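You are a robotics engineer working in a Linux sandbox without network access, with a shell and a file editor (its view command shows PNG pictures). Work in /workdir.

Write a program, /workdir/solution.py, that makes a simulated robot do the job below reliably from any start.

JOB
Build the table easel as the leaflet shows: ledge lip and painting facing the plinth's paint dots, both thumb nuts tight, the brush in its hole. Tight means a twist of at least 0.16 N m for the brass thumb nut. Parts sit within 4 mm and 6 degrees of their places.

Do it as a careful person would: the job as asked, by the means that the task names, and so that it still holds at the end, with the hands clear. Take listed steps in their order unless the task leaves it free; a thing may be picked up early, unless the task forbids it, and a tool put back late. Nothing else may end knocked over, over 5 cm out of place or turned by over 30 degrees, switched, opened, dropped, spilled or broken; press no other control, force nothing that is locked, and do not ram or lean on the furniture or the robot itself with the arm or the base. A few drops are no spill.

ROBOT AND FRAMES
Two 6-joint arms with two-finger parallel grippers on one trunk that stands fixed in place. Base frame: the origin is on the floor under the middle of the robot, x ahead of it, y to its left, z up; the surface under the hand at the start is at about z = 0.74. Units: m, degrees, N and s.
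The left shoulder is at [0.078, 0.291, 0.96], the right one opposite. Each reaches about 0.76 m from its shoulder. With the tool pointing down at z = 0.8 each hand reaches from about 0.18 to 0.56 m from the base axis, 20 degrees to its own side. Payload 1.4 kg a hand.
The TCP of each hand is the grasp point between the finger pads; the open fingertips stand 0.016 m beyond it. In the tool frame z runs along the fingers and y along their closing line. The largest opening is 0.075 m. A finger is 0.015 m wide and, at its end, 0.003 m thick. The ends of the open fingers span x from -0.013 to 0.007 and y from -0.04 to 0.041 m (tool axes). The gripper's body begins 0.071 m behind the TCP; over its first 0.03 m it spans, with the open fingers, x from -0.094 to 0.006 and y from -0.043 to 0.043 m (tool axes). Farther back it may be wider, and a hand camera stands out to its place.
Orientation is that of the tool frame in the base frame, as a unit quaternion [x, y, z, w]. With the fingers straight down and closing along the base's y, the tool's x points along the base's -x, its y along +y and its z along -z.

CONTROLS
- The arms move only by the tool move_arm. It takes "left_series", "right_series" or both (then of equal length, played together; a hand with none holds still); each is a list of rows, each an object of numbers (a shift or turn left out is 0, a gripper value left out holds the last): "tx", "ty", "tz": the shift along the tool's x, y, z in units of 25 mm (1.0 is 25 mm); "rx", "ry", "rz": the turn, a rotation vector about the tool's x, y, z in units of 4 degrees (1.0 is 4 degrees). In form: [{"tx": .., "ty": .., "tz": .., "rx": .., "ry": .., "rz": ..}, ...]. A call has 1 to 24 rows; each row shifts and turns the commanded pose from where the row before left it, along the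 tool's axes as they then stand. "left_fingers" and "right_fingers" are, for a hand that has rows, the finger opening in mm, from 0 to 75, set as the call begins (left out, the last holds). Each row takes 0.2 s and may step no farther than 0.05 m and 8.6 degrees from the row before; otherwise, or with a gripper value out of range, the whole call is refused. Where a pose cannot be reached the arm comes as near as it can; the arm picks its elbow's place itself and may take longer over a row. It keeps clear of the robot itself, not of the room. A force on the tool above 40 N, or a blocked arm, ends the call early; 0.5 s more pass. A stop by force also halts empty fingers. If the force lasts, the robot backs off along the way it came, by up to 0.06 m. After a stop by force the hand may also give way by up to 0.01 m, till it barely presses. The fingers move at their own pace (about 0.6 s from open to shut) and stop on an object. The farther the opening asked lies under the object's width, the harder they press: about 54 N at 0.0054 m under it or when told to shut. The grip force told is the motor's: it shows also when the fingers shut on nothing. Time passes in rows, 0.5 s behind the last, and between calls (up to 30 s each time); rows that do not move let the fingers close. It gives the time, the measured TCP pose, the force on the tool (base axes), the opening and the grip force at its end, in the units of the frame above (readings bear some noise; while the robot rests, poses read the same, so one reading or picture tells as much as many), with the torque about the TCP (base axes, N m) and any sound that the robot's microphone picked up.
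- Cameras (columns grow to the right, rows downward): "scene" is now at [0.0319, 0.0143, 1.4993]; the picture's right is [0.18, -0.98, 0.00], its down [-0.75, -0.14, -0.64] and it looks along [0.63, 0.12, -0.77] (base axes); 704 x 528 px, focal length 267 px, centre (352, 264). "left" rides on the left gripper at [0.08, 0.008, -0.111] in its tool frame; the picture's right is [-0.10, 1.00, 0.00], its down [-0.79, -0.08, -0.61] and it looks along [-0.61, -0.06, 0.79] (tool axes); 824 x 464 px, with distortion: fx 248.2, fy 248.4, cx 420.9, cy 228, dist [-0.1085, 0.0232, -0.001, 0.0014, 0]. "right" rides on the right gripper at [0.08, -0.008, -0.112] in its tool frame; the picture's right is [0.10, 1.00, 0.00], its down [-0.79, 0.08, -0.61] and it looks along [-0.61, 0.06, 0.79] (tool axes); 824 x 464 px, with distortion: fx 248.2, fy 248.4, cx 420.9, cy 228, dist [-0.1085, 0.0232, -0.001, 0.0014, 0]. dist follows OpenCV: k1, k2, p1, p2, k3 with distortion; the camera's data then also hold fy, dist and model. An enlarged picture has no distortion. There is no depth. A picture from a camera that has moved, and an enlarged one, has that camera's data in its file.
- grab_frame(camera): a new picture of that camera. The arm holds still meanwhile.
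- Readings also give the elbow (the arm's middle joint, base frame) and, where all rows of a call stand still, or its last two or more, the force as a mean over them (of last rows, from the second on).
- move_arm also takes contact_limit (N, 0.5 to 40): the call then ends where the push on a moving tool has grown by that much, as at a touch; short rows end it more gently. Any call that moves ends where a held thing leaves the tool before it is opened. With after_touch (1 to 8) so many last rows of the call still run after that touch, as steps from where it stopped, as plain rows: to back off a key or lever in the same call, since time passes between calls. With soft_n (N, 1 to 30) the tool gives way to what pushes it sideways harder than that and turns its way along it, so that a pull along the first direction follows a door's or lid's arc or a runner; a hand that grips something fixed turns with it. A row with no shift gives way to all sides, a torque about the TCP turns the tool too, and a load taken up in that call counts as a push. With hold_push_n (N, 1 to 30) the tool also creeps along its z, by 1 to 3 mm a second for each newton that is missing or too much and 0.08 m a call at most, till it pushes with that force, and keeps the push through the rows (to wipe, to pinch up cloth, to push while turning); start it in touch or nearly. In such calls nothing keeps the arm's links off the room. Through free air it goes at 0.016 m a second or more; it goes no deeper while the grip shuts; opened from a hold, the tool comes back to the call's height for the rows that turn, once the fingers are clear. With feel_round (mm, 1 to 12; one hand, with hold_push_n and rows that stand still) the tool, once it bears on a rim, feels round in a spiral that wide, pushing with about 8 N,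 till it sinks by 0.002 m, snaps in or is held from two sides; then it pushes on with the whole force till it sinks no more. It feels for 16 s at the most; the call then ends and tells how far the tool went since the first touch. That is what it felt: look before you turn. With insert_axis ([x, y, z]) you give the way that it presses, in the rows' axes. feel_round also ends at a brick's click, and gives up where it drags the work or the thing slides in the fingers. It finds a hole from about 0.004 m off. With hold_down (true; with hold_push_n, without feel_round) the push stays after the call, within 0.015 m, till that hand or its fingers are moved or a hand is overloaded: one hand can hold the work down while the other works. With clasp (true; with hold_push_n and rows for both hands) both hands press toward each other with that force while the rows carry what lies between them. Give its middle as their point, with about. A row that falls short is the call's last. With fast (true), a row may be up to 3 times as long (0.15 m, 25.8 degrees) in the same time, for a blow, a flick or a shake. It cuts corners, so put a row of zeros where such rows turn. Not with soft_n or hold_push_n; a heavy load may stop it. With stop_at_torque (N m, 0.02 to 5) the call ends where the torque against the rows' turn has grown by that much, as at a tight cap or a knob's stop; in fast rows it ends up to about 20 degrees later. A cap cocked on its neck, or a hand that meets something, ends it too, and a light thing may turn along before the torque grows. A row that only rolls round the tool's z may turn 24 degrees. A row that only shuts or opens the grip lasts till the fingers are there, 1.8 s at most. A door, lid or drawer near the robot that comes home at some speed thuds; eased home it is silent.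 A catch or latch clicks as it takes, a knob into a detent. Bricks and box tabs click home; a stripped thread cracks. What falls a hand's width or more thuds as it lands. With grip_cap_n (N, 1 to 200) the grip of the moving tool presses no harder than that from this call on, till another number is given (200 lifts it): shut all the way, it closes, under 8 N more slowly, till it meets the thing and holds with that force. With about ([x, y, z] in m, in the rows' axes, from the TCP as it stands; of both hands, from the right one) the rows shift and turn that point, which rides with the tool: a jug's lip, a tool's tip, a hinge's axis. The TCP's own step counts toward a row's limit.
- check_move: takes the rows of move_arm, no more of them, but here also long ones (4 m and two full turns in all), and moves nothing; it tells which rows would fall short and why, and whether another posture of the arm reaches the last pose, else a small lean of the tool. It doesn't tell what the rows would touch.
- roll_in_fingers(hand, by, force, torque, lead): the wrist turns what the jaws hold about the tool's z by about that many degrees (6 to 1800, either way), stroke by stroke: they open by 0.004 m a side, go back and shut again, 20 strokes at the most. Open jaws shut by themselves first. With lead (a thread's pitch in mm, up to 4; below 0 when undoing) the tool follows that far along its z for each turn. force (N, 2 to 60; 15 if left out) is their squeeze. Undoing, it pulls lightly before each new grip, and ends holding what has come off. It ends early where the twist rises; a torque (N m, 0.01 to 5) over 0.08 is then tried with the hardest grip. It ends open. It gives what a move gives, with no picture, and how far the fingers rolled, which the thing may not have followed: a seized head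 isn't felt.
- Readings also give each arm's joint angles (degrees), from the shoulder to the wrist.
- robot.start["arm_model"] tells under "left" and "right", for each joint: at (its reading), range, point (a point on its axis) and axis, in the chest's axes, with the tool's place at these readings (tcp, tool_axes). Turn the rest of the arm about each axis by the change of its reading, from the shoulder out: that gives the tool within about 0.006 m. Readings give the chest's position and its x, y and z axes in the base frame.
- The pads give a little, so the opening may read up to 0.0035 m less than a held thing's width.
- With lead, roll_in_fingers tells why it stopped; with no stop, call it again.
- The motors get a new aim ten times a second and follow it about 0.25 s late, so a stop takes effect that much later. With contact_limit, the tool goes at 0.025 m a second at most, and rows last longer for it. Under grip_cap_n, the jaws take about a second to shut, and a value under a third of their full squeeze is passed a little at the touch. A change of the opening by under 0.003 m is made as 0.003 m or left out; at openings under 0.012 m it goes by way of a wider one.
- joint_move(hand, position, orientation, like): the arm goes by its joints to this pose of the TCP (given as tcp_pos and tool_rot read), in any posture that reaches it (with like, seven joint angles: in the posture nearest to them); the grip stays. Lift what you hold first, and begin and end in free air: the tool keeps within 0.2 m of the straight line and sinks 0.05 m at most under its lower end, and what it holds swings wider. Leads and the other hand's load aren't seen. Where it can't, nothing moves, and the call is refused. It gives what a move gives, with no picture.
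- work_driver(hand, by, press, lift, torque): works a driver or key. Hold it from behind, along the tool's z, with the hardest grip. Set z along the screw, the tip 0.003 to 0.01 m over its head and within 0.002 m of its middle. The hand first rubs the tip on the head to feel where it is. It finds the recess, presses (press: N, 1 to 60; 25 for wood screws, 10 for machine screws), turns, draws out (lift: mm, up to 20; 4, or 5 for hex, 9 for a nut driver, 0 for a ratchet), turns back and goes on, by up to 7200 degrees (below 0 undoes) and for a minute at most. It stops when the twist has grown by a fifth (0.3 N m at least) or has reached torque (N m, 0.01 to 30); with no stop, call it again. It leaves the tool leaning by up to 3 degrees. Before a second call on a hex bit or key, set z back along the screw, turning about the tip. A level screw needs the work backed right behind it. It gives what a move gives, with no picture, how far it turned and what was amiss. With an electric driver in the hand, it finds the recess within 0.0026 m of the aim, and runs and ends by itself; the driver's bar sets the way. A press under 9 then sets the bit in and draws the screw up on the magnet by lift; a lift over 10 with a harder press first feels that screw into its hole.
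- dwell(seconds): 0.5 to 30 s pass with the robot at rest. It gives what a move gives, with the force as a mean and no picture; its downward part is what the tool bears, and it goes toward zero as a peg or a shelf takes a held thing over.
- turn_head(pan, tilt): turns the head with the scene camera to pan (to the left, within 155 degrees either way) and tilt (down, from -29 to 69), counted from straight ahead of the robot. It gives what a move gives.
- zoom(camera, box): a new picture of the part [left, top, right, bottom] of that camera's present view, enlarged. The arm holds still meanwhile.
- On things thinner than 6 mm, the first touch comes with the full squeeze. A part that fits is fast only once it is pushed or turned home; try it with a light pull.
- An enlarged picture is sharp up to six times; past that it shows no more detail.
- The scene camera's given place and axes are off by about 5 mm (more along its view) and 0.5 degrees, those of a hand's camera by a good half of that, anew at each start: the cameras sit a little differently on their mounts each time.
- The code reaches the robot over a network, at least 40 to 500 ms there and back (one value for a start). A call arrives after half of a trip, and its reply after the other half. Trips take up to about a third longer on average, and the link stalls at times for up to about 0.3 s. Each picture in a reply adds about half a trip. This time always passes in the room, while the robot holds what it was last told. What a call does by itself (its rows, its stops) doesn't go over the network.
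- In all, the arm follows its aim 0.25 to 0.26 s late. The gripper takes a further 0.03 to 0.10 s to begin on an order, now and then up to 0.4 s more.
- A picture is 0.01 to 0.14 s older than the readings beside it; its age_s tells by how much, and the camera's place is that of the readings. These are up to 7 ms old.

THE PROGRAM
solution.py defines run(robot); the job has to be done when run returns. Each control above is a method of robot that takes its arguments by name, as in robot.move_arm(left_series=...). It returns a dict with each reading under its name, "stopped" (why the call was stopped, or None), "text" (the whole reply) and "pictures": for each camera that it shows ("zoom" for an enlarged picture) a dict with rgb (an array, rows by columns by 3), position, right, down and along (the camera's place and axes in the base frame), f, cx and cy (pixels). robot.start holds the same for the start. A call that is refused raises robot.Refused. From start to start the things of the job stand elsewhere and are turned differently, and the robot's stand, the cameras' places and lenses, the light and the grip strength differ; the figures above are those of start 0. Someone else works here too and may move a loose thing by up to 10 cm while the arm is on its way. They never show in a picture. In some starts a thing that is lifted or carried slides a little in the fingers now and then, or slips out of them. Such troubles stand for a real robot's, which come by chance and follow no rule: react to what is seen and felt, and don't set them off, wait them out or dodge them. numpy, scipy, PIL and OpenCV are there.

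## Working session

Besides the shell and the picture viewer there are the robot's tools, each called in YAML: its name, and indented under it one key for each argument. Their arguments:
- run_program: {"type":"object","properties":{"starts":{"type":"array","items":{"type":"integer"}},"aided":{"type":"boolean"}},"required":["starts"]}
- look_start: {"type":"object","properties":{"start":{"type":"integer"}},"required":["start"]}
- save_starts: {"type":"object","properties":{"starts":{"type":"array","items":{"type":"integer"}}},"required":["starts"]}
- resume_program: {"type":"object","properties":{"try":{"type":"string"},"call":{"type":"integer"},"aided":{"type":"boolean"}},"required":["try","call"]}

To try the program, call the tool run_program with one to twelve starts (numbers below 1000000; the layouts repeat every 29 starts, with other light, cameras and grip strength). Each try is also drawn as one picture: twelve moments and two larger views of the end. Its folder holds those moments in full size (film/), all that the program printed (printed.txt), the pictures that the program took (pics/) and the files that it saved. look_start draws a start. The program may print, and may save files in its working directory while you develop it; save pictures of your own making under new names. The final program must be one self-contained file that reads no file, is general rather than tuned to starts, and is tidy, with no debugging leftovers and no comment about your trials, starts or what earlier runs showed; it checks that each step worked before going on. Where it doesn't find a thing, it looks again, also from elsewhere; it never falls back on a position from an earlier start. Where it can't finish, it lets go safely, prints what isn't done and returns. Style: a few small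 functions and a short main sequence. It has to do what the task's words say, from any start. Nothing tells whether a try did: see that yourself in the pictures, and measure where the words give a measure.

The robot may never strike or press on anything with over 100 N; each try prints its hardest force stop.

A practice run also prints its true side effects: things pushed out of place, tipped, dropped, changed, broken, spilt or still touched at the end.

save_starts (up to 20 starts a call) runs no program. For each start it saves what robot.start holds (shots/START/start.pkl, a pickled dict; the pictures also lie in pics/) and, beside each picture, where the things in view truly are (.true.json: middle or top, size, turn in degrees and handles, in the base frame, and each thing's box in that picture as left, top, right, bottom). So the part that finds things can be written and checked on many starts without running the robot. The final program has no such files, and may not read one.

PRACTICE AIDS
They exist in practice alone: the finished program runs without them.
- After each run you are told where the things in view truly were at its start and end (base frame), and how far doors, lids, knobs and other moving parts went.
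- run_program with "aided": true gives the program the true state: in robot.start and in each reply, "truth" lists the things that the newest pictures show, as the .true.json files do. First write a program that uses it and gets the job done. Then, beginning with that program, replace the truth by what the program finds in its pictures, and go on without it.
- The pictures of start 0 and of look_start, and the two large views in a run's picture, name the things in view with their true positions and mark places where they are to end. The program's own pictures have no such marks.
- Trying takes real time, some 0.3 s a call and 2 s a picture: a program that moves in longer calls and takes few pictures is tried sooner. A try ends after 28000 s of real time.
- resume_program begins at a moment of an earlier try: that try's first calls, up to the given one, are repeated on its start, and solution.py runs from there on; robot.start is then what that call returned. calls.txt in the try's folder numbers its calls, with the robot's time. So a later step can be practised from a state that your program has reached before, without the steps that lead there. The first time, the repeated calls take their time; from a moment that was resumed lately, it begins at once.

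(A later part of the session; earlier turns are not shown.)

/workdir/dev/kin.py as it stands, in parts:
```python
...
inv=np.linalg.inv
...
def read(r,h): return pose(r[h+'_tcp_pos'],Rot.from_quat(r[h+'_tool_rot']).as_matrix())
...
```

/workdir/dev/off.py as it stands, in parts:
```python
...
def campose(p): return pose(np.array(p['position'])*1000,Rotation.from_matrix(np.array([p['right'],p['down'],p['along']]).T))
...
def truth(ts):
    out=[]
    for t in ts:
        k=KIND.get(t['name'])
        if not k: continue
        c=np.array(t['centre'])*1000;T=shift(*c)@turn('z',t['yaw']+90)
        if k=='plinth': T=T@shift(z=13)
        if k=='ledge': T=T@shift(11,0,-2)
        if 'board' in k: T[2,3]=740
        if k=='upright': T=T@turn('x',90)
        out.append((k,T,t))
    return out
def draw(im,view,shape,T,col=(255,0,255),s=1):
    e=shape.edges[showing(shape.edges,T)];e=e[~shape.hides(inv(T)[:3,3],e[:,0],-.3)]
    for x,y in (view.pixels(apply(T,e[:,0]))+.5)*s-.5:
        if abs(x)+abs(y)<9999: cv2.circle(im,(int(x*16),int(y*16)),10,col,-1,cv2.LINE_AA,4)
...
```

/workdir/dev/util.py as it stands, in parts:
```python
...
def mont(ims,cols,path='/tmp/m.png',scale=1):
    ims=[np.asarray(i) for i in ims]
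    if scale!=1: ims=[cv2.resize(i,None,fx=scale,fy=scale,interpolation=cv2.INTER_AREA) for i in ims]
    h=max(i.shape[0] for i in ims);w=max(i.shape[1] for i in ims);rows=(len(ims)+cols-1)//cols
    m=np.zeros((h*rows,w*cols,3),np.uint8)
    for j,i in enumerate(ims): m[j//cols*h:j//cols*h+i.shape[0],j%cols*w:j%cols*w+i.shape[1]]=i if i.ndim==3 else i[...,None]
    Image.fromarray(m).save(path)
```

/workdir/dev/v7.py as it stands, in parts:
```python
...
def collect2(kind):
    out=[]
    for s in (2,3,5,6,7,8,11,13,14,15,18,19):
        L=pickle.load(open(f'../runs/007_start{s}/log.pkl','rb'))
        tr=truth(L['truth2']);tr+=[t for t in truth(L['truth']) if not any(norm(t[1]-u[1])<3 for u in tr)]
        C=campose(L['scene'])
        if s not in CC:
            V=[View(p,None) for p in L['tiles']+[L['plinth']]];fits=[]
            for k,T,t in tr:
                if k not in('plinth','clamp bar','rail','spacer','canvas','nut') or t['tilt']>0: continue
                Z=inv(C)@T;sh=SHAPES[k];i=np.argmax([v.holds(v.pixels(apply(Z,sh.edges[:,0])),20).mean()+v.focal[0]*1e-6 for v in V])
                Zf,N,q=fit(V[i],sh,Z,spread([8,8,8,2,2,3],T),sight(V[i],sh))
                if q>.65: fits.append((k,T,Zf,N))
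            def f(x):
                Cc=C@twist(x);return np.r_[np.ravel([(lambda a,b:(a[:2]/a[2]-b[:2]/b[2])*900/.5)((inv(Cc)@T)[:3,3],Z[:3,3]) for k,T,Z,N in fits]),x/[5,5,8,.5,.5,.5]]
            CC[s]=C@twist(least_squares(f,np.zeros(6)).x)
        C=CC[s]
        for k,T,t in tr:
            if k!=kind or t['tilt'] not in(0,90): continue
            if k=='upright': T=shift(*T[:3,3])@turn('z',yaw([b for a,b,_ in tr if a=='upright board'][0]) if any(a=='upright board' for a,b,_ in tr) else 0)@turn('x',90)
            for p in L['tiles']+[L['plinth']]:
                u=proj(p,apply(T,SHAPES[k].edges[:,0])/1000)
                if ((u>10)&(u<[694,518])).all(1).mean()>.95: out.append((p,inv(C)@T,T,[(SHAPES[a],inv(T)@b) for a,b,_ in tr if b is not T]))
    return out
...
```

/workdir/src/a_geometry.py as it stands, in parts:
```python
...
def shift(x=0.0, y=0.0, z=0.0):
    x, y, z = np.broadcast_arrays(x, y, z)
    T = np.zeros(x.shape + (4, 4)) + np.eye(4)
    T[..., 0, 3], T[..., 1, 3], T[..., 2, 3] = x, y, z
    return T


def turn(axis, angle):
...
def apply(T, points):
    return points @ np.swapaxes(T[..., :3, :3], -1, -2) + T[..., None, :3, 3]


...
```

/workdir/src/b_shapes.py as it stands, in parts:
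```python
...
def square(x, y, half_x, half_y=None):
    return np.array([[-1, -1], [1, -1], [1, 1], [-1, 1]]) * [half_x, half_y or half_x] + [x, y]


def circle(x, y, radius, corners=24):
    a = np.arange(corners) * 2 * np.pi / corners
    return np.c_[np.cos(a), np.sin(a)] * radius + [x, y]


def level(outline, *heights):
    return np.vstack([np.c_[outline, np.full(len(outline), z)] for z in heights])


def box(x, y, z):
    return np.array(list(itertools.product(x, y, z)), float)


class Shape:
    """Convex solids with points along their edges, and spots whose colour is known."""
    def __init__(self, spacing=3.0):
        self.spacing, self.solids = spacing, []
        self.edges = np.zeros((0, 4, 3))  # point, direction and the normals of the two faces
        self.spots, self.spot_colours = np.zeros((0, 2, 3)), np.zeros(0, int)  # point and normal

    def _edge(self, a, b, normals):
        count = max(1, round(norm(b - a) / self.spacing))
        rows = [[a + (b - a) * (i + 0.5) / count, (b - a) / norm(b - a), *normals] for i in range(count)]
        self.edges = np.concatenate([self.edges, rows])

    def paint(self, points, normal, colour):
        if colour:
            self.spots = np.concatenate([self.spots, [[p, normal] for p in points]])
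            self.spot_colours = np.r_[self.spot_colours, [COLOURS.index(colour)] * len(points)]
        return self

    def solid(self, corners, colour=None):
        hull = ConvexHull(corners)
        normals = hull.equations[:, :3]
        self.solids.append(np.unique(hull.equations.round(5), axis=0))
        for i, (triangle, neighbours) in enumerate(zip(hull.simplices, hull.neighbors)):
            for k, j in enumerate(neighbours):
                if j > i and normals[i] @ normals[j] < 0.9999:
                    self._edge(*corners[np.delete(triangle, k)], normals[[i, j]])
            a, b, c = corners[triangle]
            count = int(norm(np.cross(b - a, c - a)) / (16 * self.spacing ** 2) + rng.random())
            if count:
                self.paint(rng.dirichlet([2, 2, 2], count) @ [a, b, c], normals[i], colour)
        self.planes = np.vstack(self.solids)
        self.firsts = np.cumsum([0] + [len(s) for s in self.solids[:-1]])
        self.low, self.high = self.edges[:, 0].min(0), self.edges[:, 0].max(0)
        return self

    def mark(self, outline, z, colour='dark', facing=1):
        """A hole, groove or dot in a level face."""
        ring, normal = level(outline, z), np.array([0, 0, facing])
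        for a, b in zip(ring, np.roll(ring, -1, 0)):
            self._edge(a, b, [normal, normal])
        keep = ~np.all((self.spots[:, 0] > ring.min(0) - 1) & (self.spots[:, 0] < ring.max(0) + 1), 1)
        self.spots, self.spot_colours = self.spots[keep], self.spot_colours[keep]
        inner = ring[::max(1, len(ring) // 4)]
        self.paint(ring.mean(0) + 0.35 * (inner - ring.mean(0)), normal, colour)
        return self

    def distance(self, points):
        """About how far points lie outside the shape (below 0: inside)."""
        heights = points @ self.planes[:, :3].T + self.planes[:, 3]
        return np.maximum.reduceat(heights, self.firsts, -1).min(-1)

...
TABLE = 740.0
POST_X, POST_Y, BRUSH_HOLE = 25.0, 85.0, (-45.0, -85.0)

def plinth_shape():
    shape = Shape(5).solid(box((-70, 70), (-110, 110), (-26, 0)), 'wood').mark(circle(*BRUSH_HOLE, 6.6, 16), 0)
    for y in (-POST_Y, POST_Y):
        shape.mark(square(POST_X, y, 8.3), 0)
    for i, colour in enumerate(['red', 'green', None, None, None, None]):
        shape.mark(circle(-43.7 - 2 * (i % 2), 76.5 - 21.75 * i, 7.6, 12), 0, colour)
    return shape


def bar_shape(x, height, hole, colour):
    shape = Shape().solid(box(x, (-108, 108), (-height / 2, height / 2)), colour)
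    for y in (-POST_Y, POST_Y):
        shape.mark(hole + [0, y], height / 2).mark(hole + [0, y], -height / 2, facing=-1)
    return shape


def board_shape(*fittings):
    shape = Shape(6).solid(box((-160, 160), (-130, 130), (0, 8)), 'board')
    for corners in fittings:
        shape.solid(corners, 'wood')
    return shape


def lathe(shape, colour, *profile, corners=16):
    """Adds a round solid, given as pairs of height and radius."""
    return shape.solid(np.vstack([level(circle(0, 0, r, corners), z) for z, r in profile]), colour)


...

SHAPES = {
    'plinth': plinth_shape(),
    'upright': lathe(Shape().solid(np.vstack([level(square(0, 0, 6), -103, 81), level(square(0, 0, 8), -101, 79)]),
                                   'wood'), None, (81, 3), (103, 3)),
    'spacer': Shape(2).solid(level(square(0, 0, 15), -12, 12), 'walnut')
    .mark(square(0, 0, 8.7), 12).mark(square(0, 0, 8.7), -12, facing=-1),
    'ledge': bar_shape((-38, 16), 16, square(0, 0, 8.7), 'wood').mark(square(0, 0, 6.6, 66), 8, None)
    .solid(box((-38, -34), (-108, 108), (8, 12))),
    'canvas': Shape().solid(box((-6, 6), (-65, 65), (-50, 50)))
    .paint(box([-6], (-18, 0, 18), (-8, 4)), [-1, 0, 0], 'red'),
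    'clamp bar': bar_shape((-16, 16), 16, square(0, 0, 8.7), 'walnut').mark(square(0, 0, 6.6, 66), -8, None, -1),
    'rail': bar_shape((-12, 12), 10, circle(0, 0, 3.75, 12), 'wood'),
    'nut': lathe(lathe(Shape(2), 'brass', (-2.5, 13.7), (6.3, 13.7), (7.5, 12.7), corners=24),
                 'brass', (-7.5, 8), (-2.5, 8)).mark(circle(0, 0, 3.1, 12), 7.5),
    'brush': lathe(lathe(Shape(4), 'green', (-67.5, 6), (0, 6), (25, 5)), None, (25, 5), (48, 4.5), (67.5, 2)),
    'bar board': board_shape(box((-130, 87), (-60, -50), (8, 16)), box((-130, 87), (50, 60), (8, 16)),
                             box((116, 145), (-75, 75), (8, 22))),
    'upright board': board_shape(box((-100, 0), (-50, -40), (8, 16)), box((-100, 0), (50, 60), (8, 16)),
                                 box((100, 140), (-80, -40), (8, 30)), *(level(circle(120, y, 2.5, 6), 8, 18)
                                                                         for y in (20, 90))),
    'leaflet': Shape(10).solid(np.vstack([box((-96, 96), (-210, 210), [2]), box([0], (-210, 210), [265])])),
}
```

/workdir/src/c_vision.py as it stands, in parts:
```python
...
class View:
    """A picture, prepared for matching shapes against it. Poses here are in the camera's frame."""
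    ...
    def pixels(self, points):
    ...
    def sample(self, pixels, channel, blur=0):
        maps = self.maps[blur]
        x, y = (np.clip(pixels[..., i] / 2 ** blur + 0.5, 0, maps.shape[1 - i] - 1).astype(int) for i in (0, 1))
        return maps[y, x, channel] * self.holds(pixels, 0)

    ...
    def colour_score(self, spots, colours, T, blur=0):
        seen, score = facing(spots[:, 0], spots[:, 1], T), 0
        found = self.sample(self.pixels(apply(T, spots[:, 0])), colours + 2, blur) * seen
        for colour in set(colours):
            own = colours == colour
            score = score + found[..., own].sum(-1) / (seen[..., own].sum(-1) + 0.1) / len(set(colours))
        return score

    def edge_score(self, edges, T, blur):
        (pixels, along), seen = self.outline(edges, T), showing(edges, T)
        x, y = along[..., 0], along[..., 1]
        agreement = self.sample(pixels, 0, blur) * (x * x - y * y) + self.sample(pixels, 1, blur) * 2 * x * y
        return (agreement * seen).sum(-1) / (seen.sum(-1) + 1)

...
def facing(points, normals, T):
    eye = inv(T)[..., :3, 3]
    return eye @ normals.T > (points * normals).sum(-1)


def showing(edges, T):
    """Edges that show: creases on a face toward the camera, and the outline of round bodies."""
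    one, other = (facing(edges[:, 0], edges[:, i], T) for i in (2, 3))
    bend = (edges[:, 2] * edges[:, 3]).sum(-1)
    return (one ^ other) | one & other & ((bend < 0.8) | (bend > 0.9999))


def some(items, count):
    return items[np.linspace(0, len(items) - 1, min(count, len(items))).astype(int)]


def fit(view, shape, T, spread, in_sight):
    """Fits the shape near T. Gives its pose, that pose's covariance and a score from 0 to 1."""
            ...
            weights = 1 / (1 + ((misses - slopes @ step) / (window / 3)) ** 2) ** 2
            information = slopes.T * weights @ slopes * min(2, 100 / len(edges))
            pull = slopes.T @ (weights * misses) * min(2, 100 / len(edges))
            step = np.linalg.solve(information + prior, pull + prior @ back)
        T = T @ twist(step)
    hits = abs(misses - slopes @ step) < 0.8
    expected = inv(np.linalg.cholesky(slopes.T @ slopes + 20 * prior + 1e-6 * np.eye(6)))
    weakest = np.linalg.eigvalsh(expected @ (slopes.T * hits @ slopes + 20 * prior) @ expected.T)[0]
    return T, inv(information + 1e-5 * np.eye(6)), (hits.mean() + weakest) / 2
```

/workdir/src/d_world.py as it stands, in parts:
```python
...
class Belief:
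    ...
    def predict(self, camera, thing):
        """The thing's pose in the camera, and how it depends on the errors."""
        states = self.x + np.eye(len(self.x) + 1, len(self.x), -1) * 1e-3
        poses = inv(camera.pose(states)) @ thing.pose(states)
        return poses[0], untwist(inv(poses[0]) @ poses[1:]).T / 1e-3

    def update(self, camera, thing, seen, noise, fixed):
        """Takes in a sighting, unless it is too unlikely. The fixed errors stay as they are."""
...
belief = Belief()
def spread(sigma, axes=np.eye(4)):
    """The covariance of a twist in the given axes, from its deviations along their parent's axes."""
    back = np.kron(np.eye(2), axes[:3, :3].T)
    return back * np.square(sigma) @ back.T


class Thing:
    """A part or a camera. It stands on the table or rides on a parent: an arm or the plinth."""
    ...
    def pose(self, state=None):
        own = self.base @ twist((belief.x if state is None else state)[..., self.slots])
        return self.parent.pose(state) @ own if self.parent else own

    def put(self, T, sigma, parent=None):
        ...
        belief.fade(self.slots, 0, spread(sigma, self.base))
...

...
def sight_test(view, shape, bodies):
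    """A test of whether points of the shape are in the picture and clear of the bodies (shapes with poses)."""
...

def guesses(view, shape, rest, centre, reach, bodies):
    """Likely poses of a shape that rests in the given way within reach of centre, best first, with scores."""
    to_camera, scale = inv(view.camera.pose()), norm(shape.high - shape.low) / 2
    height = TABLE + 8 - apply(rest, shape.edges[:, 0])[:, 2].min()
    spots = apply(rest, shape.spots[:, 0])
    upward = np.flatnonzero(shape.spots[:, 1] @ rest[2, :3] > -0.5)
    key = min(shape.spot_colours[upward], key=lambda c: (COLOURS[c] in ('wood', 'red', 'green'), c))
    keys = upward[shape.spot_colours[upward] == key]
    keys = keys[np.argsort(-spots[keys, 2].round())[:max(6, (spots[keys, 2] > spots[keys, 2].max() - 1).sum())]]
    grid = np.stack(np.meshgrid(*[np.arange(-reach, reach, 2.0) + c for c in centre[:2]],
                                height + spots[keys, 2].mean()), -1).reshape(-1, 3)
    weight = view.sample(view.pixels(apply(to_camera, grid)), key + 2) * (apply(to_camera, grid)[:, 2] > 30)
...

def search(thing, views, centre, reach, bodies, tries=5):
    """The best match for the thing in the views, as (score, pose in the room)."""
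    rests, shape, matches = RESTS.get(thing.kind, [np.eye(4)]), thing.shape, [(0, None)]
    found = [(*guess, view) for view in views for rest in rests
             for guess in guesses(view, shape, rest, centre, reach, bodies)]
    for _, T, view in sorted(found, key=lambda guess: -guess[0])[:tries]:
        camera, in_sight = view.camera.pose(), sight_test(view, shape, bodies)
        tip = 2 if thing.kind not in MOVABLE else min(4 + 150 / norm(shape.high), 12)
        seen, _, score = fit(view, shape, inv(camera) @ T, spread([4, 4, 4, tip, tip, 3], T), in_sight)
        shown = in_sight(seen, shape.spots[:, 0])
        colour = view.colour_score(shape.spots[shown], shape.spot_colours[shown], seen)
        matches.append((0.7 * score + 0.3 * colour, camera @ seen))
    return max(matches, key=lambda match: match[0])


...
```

View /tmp/m.png

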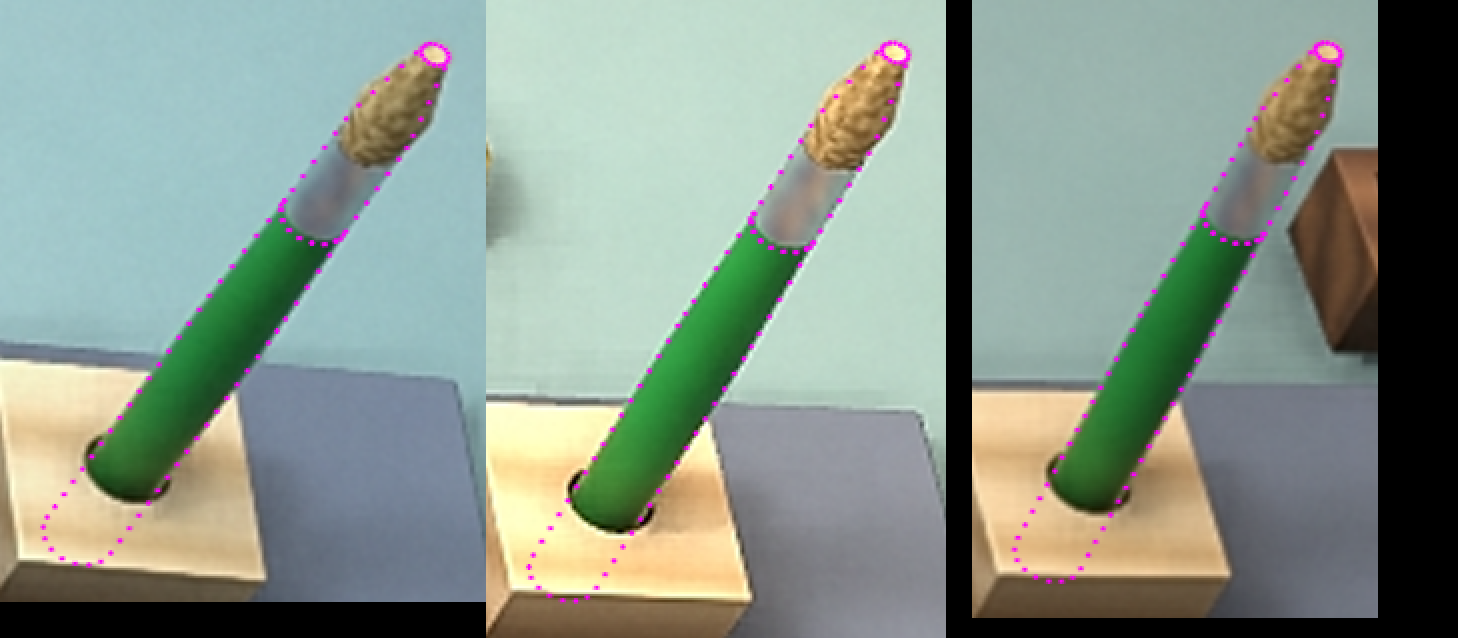

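```bash
cd /workdir/src; python3 - <<'E'
s=open('b_shapes.py').read()
i=s.index("def plinth_shape");j=s.index("def lathe")
s=s[:i]+'''def plinth_shape():
    shape = Shape(4).solid(box((-70, 70), (-110, 110), (-25.5, 0)), 'wood').mark(circle(*BRUSH_HOLE, 6.65, 16), 0)
    for y in (-POST_Y, POST_Y):
        shape.mark(square(POST_X, y, 8.3), 0)
    for i, colour in enumerate(['red', 'green', None, None, None, None]):
        shape.mark(circle(-43.5 - 2.3 * (i % 2), 76.7 - 21.7 * i, 7.9, 12), 0, colour)
    return shape


def bar_shape(x, half_height, hole, colour):
    shape = Shape().solid(box(x, (-108, 108), (0.4 - half_height, half_height)), colour)
    for y in (-POST_Y, POST_Y):
        shape.mark(hole + [0, y], half_height).mark(hole + [0, y], -half_height, facing=-1)
    return shape


def board_shape(x, y, *fittings):
    """A board whose middle lies at x, y from the canvas or brush that stands on it."""
    shape = Shape(6).solid(box((x - 160, x + 160), (y - 130, y + 130), (0.5, 8)), 'board')
    for corners in fittings:
        shape.solid(corners + [x, y, 0], 'wood')
    return shape


'''+s[j:]
i=s.index("SHAPES = {")
s=s[:i]+'''SHAPES = {
    'plinth': plinth_shape(),
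    'upright': lathe(Shape().solid(np.vstack([level(square(0, 0, 6), -102.7, 81), level(square(0, 0, 8), -100.3, 78.6)]),
                                   'wood'), None, (81, 3), (102.5, 3), corners=12),
    'spacer': Shape(2).solid(level(square(0, 0, 14.85), -11.5, 12), 'walnut')
    .mark(square(0, 0, 8.6), 12).mark(square(0, 0, 8.6), -12, facing=-1),
    'ledge': bar_shape((-37.2, 16), 8, square(0, 0, 8.6), 'wood').mark(square(0, 0, 6.6, 66), 8, None)
    .solid(box((-37.5, -33.5), (-108, 108), (8, 12))),
    'canvas': Shape().solid(box((-6, 6), (-65, 65), (-50, 50))).paint(box([-6], (-18, 0, 18), (-8, 4)), [-1, 0, 0], 'red'),
    'clamp bar': bar_shape((-16, 16), 8, square(0, 0, 8.6), 'walnut').mark(square(0, 0, 6.6, 66), -8, None, -1),
    'rail': bar_shape((-12, 12), 5, circle(0, 0, 3.65, 12), 'wood'),
    'nut': lathe(lathe(Shape(2), 'brass', (-2.5, 13.7), (6.3, 13.7), (7.5, 12.7), corners=24),
                 'brass', (-7.5, 8), (-2.5, 8)).mark(circle(0, 0, 3.05, 12), 7.5),
    'brush': lathe(lathe(lathe(Shape(4), 'green', (-67.5, 6), (0, 5.8), (25.5, 5)), None, (25.5, 5), (43, 4.7)),
                   None, (43, 4.7), (52, 5), (67, 2)),
    'bar board': board_shape(-131, 0, box((-130, 87), (-60, -50), (8, 16)), box((-130, 87), (50, 60), (8, 16)),
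                             box((116, 145), (-75, 75), (8, 22))),
    'upright board': board_shape(-120, 60, box((-100, 0), (-50, -40), (8, 16)), box((-100, 0), (50, 60), (8, 16)),
                                 box((100, 140), (-80, -40), (8, 30)), box((118, 122), (18, 22), (8, 18)),
                                 box((118, 122), (88, 92), (8, 18))),
    'leaflet': Shape(10).solid(np.vstack([box((-96, 96), (-210, 210), [2]), box([0], (-210, 210), [265])])),
}


'''
open('b_shapes.py','w').write(s)
s=open('d_world.py').read()
s=s.replace("def guesses(view, shape, rest, centre, reach, bodies):","def guesses(view, shape, rest, floor, centre, reach, bodies):")
s=s.replace("height = TABLE + 8 - apply","height = floor - apply")
i=s.index("def search(")
s=s[:i]+'''def sighting(view, thing, T, covariance, bodies):
    """Fits the thing near T, a pose in the camera. Gives the pose, its noise and a score from 0 to 1."""
    shape, in_sight = thing.shape, sight_test(view, thing.shape, bodies)
    seen, noise, score = fit(view, shape, T, covariance, in_sight)
    shown = in_sight(seen, shape.spots[:, 0]) & facing(shape.spots[:, 0], shape.spots[:, 1], seen)
    if shown.sum() > 3:
        score = 0.75 * score + 0.25 * view.colour_score(shape.spots[shown], shape.spot_colours[shown], seen)
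    size = norm(shape.high - shape.low)
    ray = np.r_[inv(seen)[:3, 3], 0, 0, 0] * (0.001 + 0.35 / size)
    return seen, noise + np.outer(ray, ray) + spread([0.1] * 3 + [0.03 + 12 / size] * 3), score


def search(thing, views, centre, reach, bodies, tries=5):
    """The best match for the thing within reach of centre, as (score, pose in the room)."""
    def match(T, view):
        camera, tip = view.camera.pose(), min(3 + 200 / norm(thing.shape.high), 12)
        prior = spread([4, 4, 4, tip, tip, 3], T)
        seen, noise, score = sighting(view, thing, inv(camera) @ T, prior, bodies)
        ray = inv(seen)[:3, 3] / norm(seen[:3, 3])
        unsure = ray @ noise[:3, :3] @ ray
        found = camera @ seen
        back = (T[2, 3] - found[2, 3]) / (found[2, :3] @ ray) * unsure / (unsure + 9)
        return score, found @ shift(*ray * np.clip(back, -40, 40)), view

    found = [(*guess, view) for view in views for rest, floor in RESTS[thing.kind]
             for guess in guesses(view, thing.shape, rest, TABLE + floor, centre, reach, bodies)]
    matches = [match(T, view) for _, T, view in sorted(found, key=lambda guess: -guess[0])[:tries]]
    if not matches:
        return 0, None
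    _, T, view = max(matches, key=lambda m: m[0])
    matches += [match(T @ twin, view) for twin in TWINS.get(thing.kind, [])]
    return max(matches, key=lambda m: m[0])[:2]


UP = np.eye(4)
RESTS = {'plinth': [(UP, 0.5)], 'canvas': [(UP, 8)], 'brush': [(UP, 8)], 'ledge': [(UP, 15)], 'clamp bar': [(UP, 16)],
         'rail': [(UP, 16)], 'upright': [(turn('x', 90), 16)], 'spacer': [(UP, 4)], 'nut': [(UP, 2)]}
TWINS = {'upright': [shift(z=-22) @ turn('y', 180), UP], 'ledge': [turn('z', 180), shift(-21) @ turn('z', 180)]}


'''
open('d_world.py','w').write(s)
E
cd ../dev; sed -i "s/if 'board' in k: T\[2,3\]=740/if 'board' in k: T[2,3]=740;T=T@(shift(131) if 'bar' in k else shift(120,-60))/; s/KIND={/KIND={'assembly leaflet':'leaflet',/" off.py; cat > v5.py <<'E'
from off import *
starts=[int(a) for a in sys.argv[1:]] or (2,3,5,6,7,8,11,13,14,15,18,19)
def observe(th,v,bodies,fixed=[]):
    Z,H=belief.predict(v.camera,th);Zf,N,q=sighting(v,th,Z,H@belief.P@H.T,bodies)
    return q if q>.3 and belief.update(v.camera,th,Zf,N,fixed) else -q
for s in starts:
    belief.__init__()
    L=pickle.load(open(f'../runs/007_start{s}/log.pkl','rb'));line=''
    tr=truth(L['truth2']);tr+=[t for t in truth(L['truth']) if not any(norm(t[1]-u[1])<3 for u in tr)]
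    t0=time.time()
    cam=Thing('camera').put(campose(L['scene']),[5,5,8,.5,.5,.5])
    V=[View(p,cam) for p in L['tiles']];full=View(L['scene'],cam);bodies=[];W={};im=cv2.resize(L['scene']['rgb'],None,fx=2,fy=2)
    for k in ['plinth','canvas','brush','clamp bar','ledge','rail','upright','upright','bar board','upright board','leaflet','spacer','spacer','nut','nut']:
        th=W[k]=Thing(k)
        if k in RESTS:
            sc,T=search(th,V,(480,50),600,bodies)
            if T is None: line+=' %s NONE'%k;continue
        else:
            G={'bar board':W['canvas'].T,'upright board':shift(*W['brush'].T[:3,3]),'leaflet':W['plinth'].T@shift(295)}[k]
            th.put(shift(G[0,3],G[1,3],TABLE)@turn('z',yaw(G)),{'bar board':[4,4,.1,.1,.1,2],'upright board':[4,4,.1,.1,.1,5],'leaflet':[25,40,.1,.1,.1,8]}[k])
            sc=observe(th,full,bodies,cam.slots);T=th.pose()
        if k=='plinth':
            th.put(shift(T[0,3],T[1,3],766)@turn('z',yaw(T)),[20,20,.01,.01,.01,3]);sc=observe(th,View(L['plinth'],cam),[]);T=th.pose()
            off=T[:3,3]-np.r_[np.array(L['pl'][:2])*1000,766]
        th.T=T;bodies.append((th.shape,T,1));draw(im,full,th.shape,inv(cam.pose())@T,s=2)
        c=[(norm(T[:3,3]-off-u[1][:3,3]),T[:3,3]-off-u[1][:3,3],u) for u in tr if u[0]==k]
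        if not c: line+=' %s ? %.2f'%(k[:5],sc);continue
        d,e,u=min(c,key=lambda c:c[0]);dy=(yaw(T)-yaw(u[1])+180)%360-180
        if k=='spacer': dy=(dy+45)%90-45
        if k in('rail','clamp bar'): dy=(dy+90)%180-90
        if k in('nut','brush','upright'): dy=0
        line+=' %s%s %.2f/%.0f'%('!!' if d>8 or abs(dy)>6 else '',k[:2]+k[-2:],sc,d)+(' y%.0f'%dy if abs(dy)>6 else '')
    print(s,'%.1fs'%(time.time()-t0),line);Image.fromarray(im[200:850,250:1150]).save(f'/tmp/s{s}.png')
E
export OMP_NUM_THREADS=1 OPENBLAS_NUM_THREADS=1; python3 v5.py 2 3 5 6 7 8 & python3 v5.py 11 13 14 15 18 19; wait; python3 -c "
from util import *
mont([Image.open(f'/tmp/s{s}.png') for s in (2,6,8,14,15,19)],3,scale=.75)"
```

```text
11 10.7s  plth 0.89/0 caas 0.79/1 brsh 0.76/7 clar 0.95/1 lege 0.74/5 rail 0.97/1 upht 0.74/6 upht 0.81/8 bard 0.91/1 uprd 0.83/4 leafl ? 0.66 sper 0.97/4 sper 0.80/3 nuut 0.73/2 nuut 0.00/6
13 10.5s  plth 0.92/0 caas 0.79/3 brsh 0.81/8 clar 0.99/1 !!lege 0.73/9 !!rail 0.95/15 upht 0.88/2 upht 0.87/2 bard 0.89/3 uprd 0.89/4 leafl ? 0.61 sper 1.00/3 sper 0.94/1 nuut 0.75/3 nuut 0.76/8
14 10.3s  plth 0.89/0 caas 0.80/4 !!brsh 0.70/10 clar 0.99/1 lege 0.63/5 rail 0.96/3 upht 0.85/2 upht 0.81/2 bard 0.83/1 uprd 0.86/5 leafl ? 0.54 sper 0.99/4 sper 0.89/4 nuut 0.71/2 nuut 0.74/1
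15 9.5s  plth 0.71/0 caas 0.66/4 !!brsh 0.78/8 clar 0.93/2 lege 0.55/2 rail 0.82/2 !!upht 0.77/26 !!upht 0.70/9 bard 0.76/1 uprd 0.82/3 leafl ? 0.42 !!sper 0.97/11 sper 0.97/6 nuut 0.69/2 nuut 0.75/4
18 10.2s  plth 0.91/0 caas 0.80/6 !!brsh 0.72/19 clar 0.96/5 !!lege 0.81/12 !!rail 0.16/61 upht 0.92/7 !!upht 0.81/23 bard 0.86/4 !!uprd 0.83/13 leafl ? 0.58 sper 1.00/7 sper 1.00/4 nuut 0.78/8 !!nuut 0.42/147
19 9.9s  plth 0.91/0 caas 0.82/3 brsh 0.78/7 clar 0.92/5 lege 0.74/1 rail 0.94/2 upht 0.84/2 upht 0.81/2 bard 0.76/1 uprd 0.89/4 leafl ? 0.52 sper 0.99/2 sper 1.00/1 nuut 0.74/4 nuut 0.68/3
2 10.1s  plint ? 0.87 caas 0.83/3 brsh 0.78/7 clar 0.93/2 lege 0.70/2 rail 0.97/1 !!upht 0.78/23 !!upht 0.78/24 bard 0.77/1 uprd 0.76/4 leafl ? 0.53 sper 0.99/5 sper 0.88/5 nuut 0.74/5 !!nuut 0.38/124
3 10.3s  plth 0.89/0 caas 0.80/2 !!brsh 0.86/9 clar 1.00/7 lege 0.70/2 rail 0.90/2 upht 0.83/2 upht 0.81/3 bard 0.82/2 uprd 0.86/5 leafl ? 0.56 sper 0.93/3 sper 0.92/6 nuut 0.79/2 nuut 0.78/7
5 10.3s  plth 0.89/0 caas 0.76/1 !!brsh 0.79/9 clar 1.00/1 lege 0.75/1 rail 0.99/4 upht 0.82/4 upht 0.79/5 bard 0.80/1 uprd 0.91/5 leafl ? 0.51 sper 0.99/6 sper 0.94/2 nuut 0.71/2 nuut 0.73/5
6 10.3s  plth 0.90/0 caas 0.79/6 !!brsh 0.77/9 clar 0.89/1 lege 0.75/3 rail 0.95/6 !!upht 0.56/591 upht 0.83/2 bard 0.80/3 uprd 0.83/6 leafl ? 0.60 sper 0.93/3 sper 0.93/7 nuut 0.73/5 !!nuut 0.72/12
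7 10.1s  plth 0.87/0 caas 0.77/5 !!brsh 0.71/10 clar 0.99/4 lege 0.67/3 rail 0.96/1 upht 0.83/2 upht 0.81/3 bard 0.71/3 uprd 0.83/7 leafl ? 0.55 sper 1.00/7 sper 0.97/3 nuut 0.74/5 nuut 0.73/1
8 10.3s  plth 0.94/0 !!caas 0.87/20 !!brsh 0.73/9 clar 1.00/1 lege 0.75/2 rail 0.99/1 !!upht 0.85/8 upht 0.89/2 !!bard 0.89/10 uprd 0.84/6 leafl ? 0.66 sper 1.00/3 sper 0.89/4 nuut 0.82/5 nuut 0.76/3
```

View /tmp/m.png

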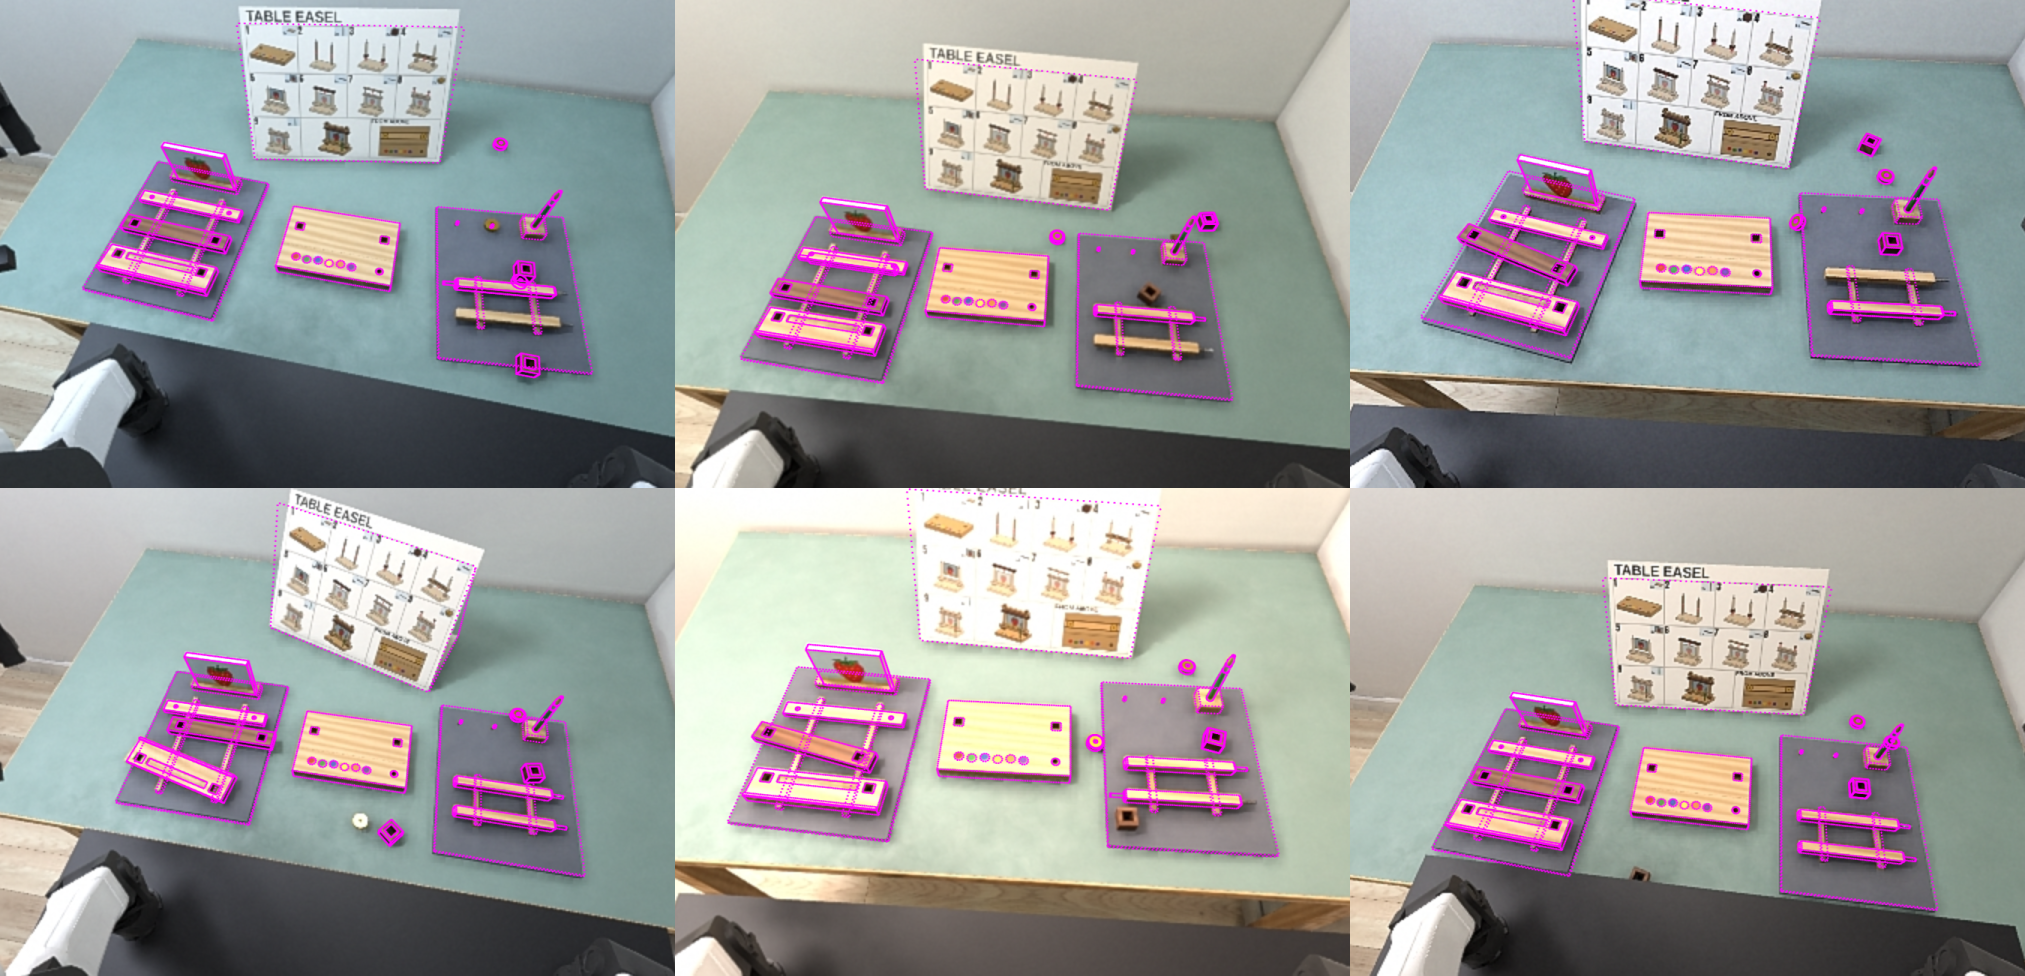

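```bash
cd /workdir/src; python3 - <<'E'
s=open('b_shapes.py').read()
s=s.replace("""        self.edges = np.zeros((0, 4, 3))  # point, direction and the normals of the two faces
""","""        self.edges = np.zeros((0, 5, 3))  # point, direction, the normals of both faces, number of the feature
        self.features = 0
""")
s=s.replace("(b - a) / norm(b - a), *normals] for i in range(count)]","(b - a) / norm(b - a), *normals, [self.features] * 3]\n                for i in range(count)]")
s=s.replace("""        hull = ConvexHull(corners)
""","""        hull, self.features = ConvexHull(corners), self.features + 1
""")
s=s.replace("""np.array([0, 0, facing])
""","""np.array([0, 0, facing])
        self.features += 1
""")
s=s.replace("box([0], (-210, 210), [265])","box([36], (-210, 210), [265])")
open('b_shapes.py','w').write(s)
s=open('c_vision.py').read()
s=s.replace("""    return T, inv(information + 1e-5 * np.eye(6)), (hits.mean() + weakest) / 2
""","""    features = edges[:, 4, 0].astype(int)
    share = np.average(hits, weights=np.bincount(features)[features] ** -0.5)
    return T, inv(information + 1e-5 * np.eye(6)), (2 * share + weakest) / 3
""")
open('c_vision.py','w').write(s)
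s=open('d_world.py').read()
i=s.index("def guesses(")
s=s[:i]+'''def guesses(view, shape, rest, centre, reach, bodies):
    """Likely poses, with scores, of a shape that lies as in rest but anywhere within reach of centre."""
    to_camera, radius = inv(view.camera.pose()), norm(shape.high - shape.low) / 2
    spots, colours = apply(rest, shape.spots[:, 0]), shape.spot_colours
    upward = np.flatnonzero(shape.spots[:, 1] @ rest[2, :3] > -0.5)
    main, key = np.bincount(colours[upward]).argmax(), colours[upward].min()
    keys = upward[colours[upward] == key]
    keys = keys[spots[keys, 2] > np.sort(spots[keys, 2])[-6:][0] - 1]
    grid = np.stack(np.meshgrid(*[np.arange(-reach, reach, 2.0) + c for c in centre[:2]], spots[keys, 2].mean()), -1)
    grid = grid.reshape(-1, 3)
    grid = grid[view.sample(view.pixels(apply(to_camera, grid)), key + 2) > 0.3]
    around = view.pixels(apply(to_camera, grid[:, None] + level(circle(0, 0, 12 if key != main else 2, 8), 0)))
    grid = rng.permutation(grid[view.sample(around, main + 2).mean(1) > 0.25])[:3000]
    grid = grid[sight_test(view, shape, bodies)(to_camera, grid, False)]
    if not len(grid):
        return []
    count = min(len(grid) * int(radius / 2), 20000)
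    poses = (shift(*np.resize(grid, (count, 3)).T[:2]) @ turn('z', rng.uniform(0, 360, count))
             @ shift(*-spots[rng.choice(keys, count)].T[:2]) @ rest)
    edges = shape.edges[(shape.edges[:, 2:4] @ rest[2, :3]).max(1) > -0.5]
    edges = some(edges[showing(edges, to_camera @ some(poses, 6)).any(0)], 48)
    chosen = np.concatenate([some(upward[colours[upward] == c], 12) for c in set(colours[upward])])
    coarse = np.log2(view.focal[0] / np.median(apply(to_camera, grid)[:, 2]) * min(radius / 6, 6))
    for stage, step in enumerate((9, 4.5, 2, 0)):
        blur = int(np.clip(coarse - 0.6 * stage + 0.5, 0, 5))
        scores = view.colour_score(shape.spots[chosen], colours[chosen], to_camera @ poses, max(blur - 2, 0))
        poses, scores = (a[np.argsort(-scores)[:1500]] for a in (poses, scores))
        scores = 0.5 * scores + view.edge_score(edges, to_camera @ poses, blur) - taken(shape, poses, bodies)
        order = np.argsort(-scores)
        cells = np.c_[poses[order, :2, 3] / max(8, radius / 4), poses[order, :2, :2].reshape(-1, 4) * 2].round()
        best = order[np.sort(np.unique(cells, axis=0, return_index=True)[1])[:20 - 5 * stage]]
        if not step:
            return list(zip(scores[best], poses[best]))
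        poses = np.repeat(poses[best], 60, 0)
        jitter = rng.normal(0, step, (len(poses), 4)) * [1, 1, 0.5, min(60 / radius, 2)] * rng.random((len(poses), 1))
        poses[:, :3, :3] = (turn('z', jitter[:, 3]) @ poses)[:, :3, :3]
        poses[:, :3, 3] += jitter[:, :3]


def taken(shape, poses, bodies):
    """Whether another part already fills the place of the shape at each pose."""
    filled = np.zeros(poses.shape[:-2], bool)
    for other, T, _ in bodies:
        if other in PART_SHAPES and (norm(poses[..., :3, 3] - T[:3, 3], axis=-1) < norm(other.high) + 20).any():
            filled |= np.median(other.distance(apply(inv(T) @ poses, some(shape.edges, 9)[:, 0])), -1) < 5
    return filled


def sighting(view, thing, T, covariance, bodies):
    """Fits the thing near T, a pose in the camera. Gives a score from 0 to 1, the pose and its noise."""
    shape, in_sight = thing.shape, sight_test(view, thing.shape, bodies)
    seen, noise, score = fit(view, shape, T, covariance, in_sight)
    shown = in_sight(seen, shape.spots[:, 0]) & facing(shape.spots[:, 0], shape.spots[:, 1], seen)
    if shown.sum() > 3:
        score = 0.75 * score + 0.25 * view.colour_score(shape.spots[shown], shape.spot_colours[shown], seen)
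    size = norm(shape.high - shape.low)
    ray = np.r_[inv(seen)[:3, 3], 0, 0, 0] * (0.001 + 0.35 / size)
    return score, seen, noise + np.outer(ray, ray) + spread([0.1] * 3 + [0.03 + 12 / size] * 3)


def search(thing, views, centre, reach, bodies, enough=0.55):
    """Looks for the thing within reach of centre, and puts it where it matches best. Gives the score."""
    def match(T, view, rest):
        camera = view.camera.pose()
        score, seen, noise = sighting(view, thing, inv(camera) @ T, spread([4, 4, 4, tip, tip, 3], T), bodies)
        edges = shape.edges[showing(shape.edges, seen)]
        shown = sight_test(view, shape, bodies)(seen, edges[:, 0], False).mean()
        score *= min(1, 0.6 + 0.6 * shown) * (not taken(shape, camera @ seen, bodies))
        return score, camera @ seen, view, rest, noise

    shape, (drop, tip) = thing.shape, WOBBLE.get(thing.kind, (5, 5))
    rests = [shift(z=TABLE + height) @ way for way, height in RESTS[thing.kind]]
    found = [(*guess, view, rest) for view in views for rest in rests
             for guess in guesses(view, shape, rest, centre, reach, bodies)]
    matches = [match(*guess[1:]) for guess in sorted(found, key=lambda guess: -guess[0])[:6]]
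    if not matches:
        return 0
    _, T, view, rest, _ = max(matches, key=lambda m: m[0])
    matches += [match(T @ twin, view, rest) for twin in TWINS.get(thing.kind, [])]
    score, T, view, rest, noise = max(matches, key=lambda m: m[0])
    if score > enough:
        thing.put(shift(*T[:2, 3]) @ turn('z', yaw(T @ inv(rest))) @ rest, [30, 30, drop, tip, tip, 10])
        belief.update(view.camera, thing, inv(view.camera.pose()) @ T, noise, view.camera.slots)
    return score


UP = np.eye(4)
RESTS = {'plinth': [(UP, 26)], 'canvas': [(UP, 58)], 'brush': [(UP, 75.5)], 'ledge': [(UP, 24)], 'clamp bar': [(UP, 24)],
         'rail': [(UP, 21)], 'upright': [(turn('x', 90), 24)], 'spacer': [(UP, 16)], 'nut': [(UP, 10)]}
WOBBLE = {'plinth': (0.01, 0.01), 'canvas': (1, 1), 'brush': (1, 1), 'spacer': (4, 10), 'nut': (4, 12), 'upright': (3, 2)}
TWINS = {'upright': [shift(z=-22) @ turn('y', 180), UP], 'ledge': [turn('z', 180), shift(-21) @ turn('z', 180)]}
PART_SHAPES = [SHAPES[kind] for kind in RESTS if kind != 'plinth']


'''
open('d_world.py','w').write(s)
s=open('../dev/v5.py').read()
s=s.replace("Zf,N,q=sighting","q,Zf,N=sighting").replace("""sc,T=search(th,V,(480,50),600,bodies)
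            if T is None: line+=' %s NONE'%k;continue""","""sc=search(th,V,(480,50),600,bodies)
            if th.base is None: line+=' %s NONE %.2f'%(k,sc);continue
            T=th.pose()""")
open('../dev/v5.py','w').write(s)
E
cd ../dev; export OMP_NUM_THREADS=1 OPENBLAS_NUM_THREADS=1; python3 v5.py 2 3 5 6 7 8 & python3 v5.py 11 13 14 15 18 19; wait; python3 -c "
from util import *
mont([Image.open(f'/tmp/s{s}.png') for s in (2,6,8,14,15,19)],3,scale=.6)"
```

```text
2 9.7s  plint ? 0.91 caas 0.87/1 brsh 0.69/3 clar 0.95/4 lege 0.73/2 rail 0.97/3 upht 0.80/1 upht 0.82/1 bard 0.78/1 uprd 0.80/1 leafl ? 0.87 sper 0.99/3 sper 0.93/6 nuut 0.75/3 nuut 0.74/7
3 9.4s  plth 0.90/0 caas 0.84/2 brsh 0.72/2 clar 1.00/3 lege 0.74/2 rail 0.90/2 upht 0.87/1 upht 0.82/2 bard 0.82/2 uprd 0.87/1 leafl ? 0.76 sper 0.96/4 sper 0.94/4 nuut 0.82/5 nuut 0.83/7
5 9.9s  plth 0.92/0 caas 0.81/2 brsh 0.73/3 clar 1.00/3 lege 0.73/1 rail 0.98/2 upht 0.86/1 upht 0.84/1 bard 0.80/2 uprd 0.88/2 leafl ? 0.86 sper 1.00/5 sper 0.95/4 nuut 0.79/4 nuut 0.80/6
6 9.6s  plth 0.93/0 caas 0.83/2 brsh 0.65/3 clar 0.92/0 lege 0.79/2 rail 0.96/1 !!upht 0.74/10 !!upht 0.68/553 bard 0.83/1 uprd 0.83/2 leafl ? 0.80 sper 0.94/4 sper 0.88/5 nuut 0.78/4 nut NONE 0.44
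7 10.0s  plth 0.91/0 caas 0.81/2 brsh 0.65/5 clar 0.99/2 lege 0.70/3 rail 0.96/1 !!upht 0.85/25 upht 0.89/3 bard 0.73/3 uprd 0.85/4 leafl ? 0.84 sper 1.00/6 sper 0.87/4 nuut 0.75/1 nuut 0.74/2
8 9.5s  plth 0.96/0 caas 0.89/2 brsh 0.68/4 clar 1.00/1 lege 0.76/3 rail 0.99/1 upht 0.86/2 upht 0.89/2 bard 0.92/1 uprd 0.87/3 leafl ? 0.86 sper 1.00/6 sper 0.99/3 nuut 0.85/4 nuut 0.84/3
11 10.6s  plth 0.92/0 caas 0.85/1 brsh 0.70/2 clar 0.96/1 lege 0.77/3 rail 0.98/1 upht 0.83/2 upht 0.83/2 bard 0.90/1 uprd 0.84/2 leafl ? 0.83 sper 0.98/4 sper 0.84/4 nuut 0.81/3 nuut 0.81/3
13 9.8s  plth 0.94/0 caas 0.83/1 brsh 0.63/3 clar 0.99/1 lege 0.73/1 rail 0.96/3 upht 0.89/1 upht 0.89/1 bard 0.89/2 uprd 0.89/1 leafl ? 0.89 sper 1.00/4 sper 0.97/1 nuut 0.79/7 nuut 0.80/7
14 9.2s  plth 0.92/0 caas 0.83/1 brsh 0.73/2 clar 0.99/1 lege 0.81/0 rail 0.97/2 upht 0.87/1 upht 0.83/1 bard 0.83/0 uprd 0.87/1 leafl ? 0.72 sper 0.99/4 sper 0.90/4 nuut 0.77/6 nuut 0.79/4
15 9.7s  plth 0.76/0 caas 0.69/1 brsh 0.63/4 clar 0.93/1 lege 0.59/2 rail 0.82/1 upht 0.74/2 upht 0.72/3 bard 0.76/1 uprd 0.80/3 leafl ? 0.67 sper 0.98/5 sper 0.98/4 nuut 0.72/3 nuut 0.80/4
18 10.2s  plth 0.94/0 caas 0.85/4 brsh 0.68/7 clar 0.97/3 lege 0.84/4 rail 0.98/3 !!upht 0.94/24 upht 0.82/5 bard 0.89/4 uprd 0.85/6 leafl ? 0.81 sper 1.00/7 sper 0.91/1 nuut 0.80/4 nuut 0.80/6
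19 9.4s  plth 0.94/0 caas 0.86/1 brsh 0.64/2 clar 0.95/5 lege 0.77/1 rail 0.95/3 upht 0.84/2 upht 0.83/2 bard 0.79/1 uprd 0.88/1 leafl ? 0.89 sper 0.99/4 spacer NONE 0.51 nuut 0.80/5 nuut 0.64/3
```

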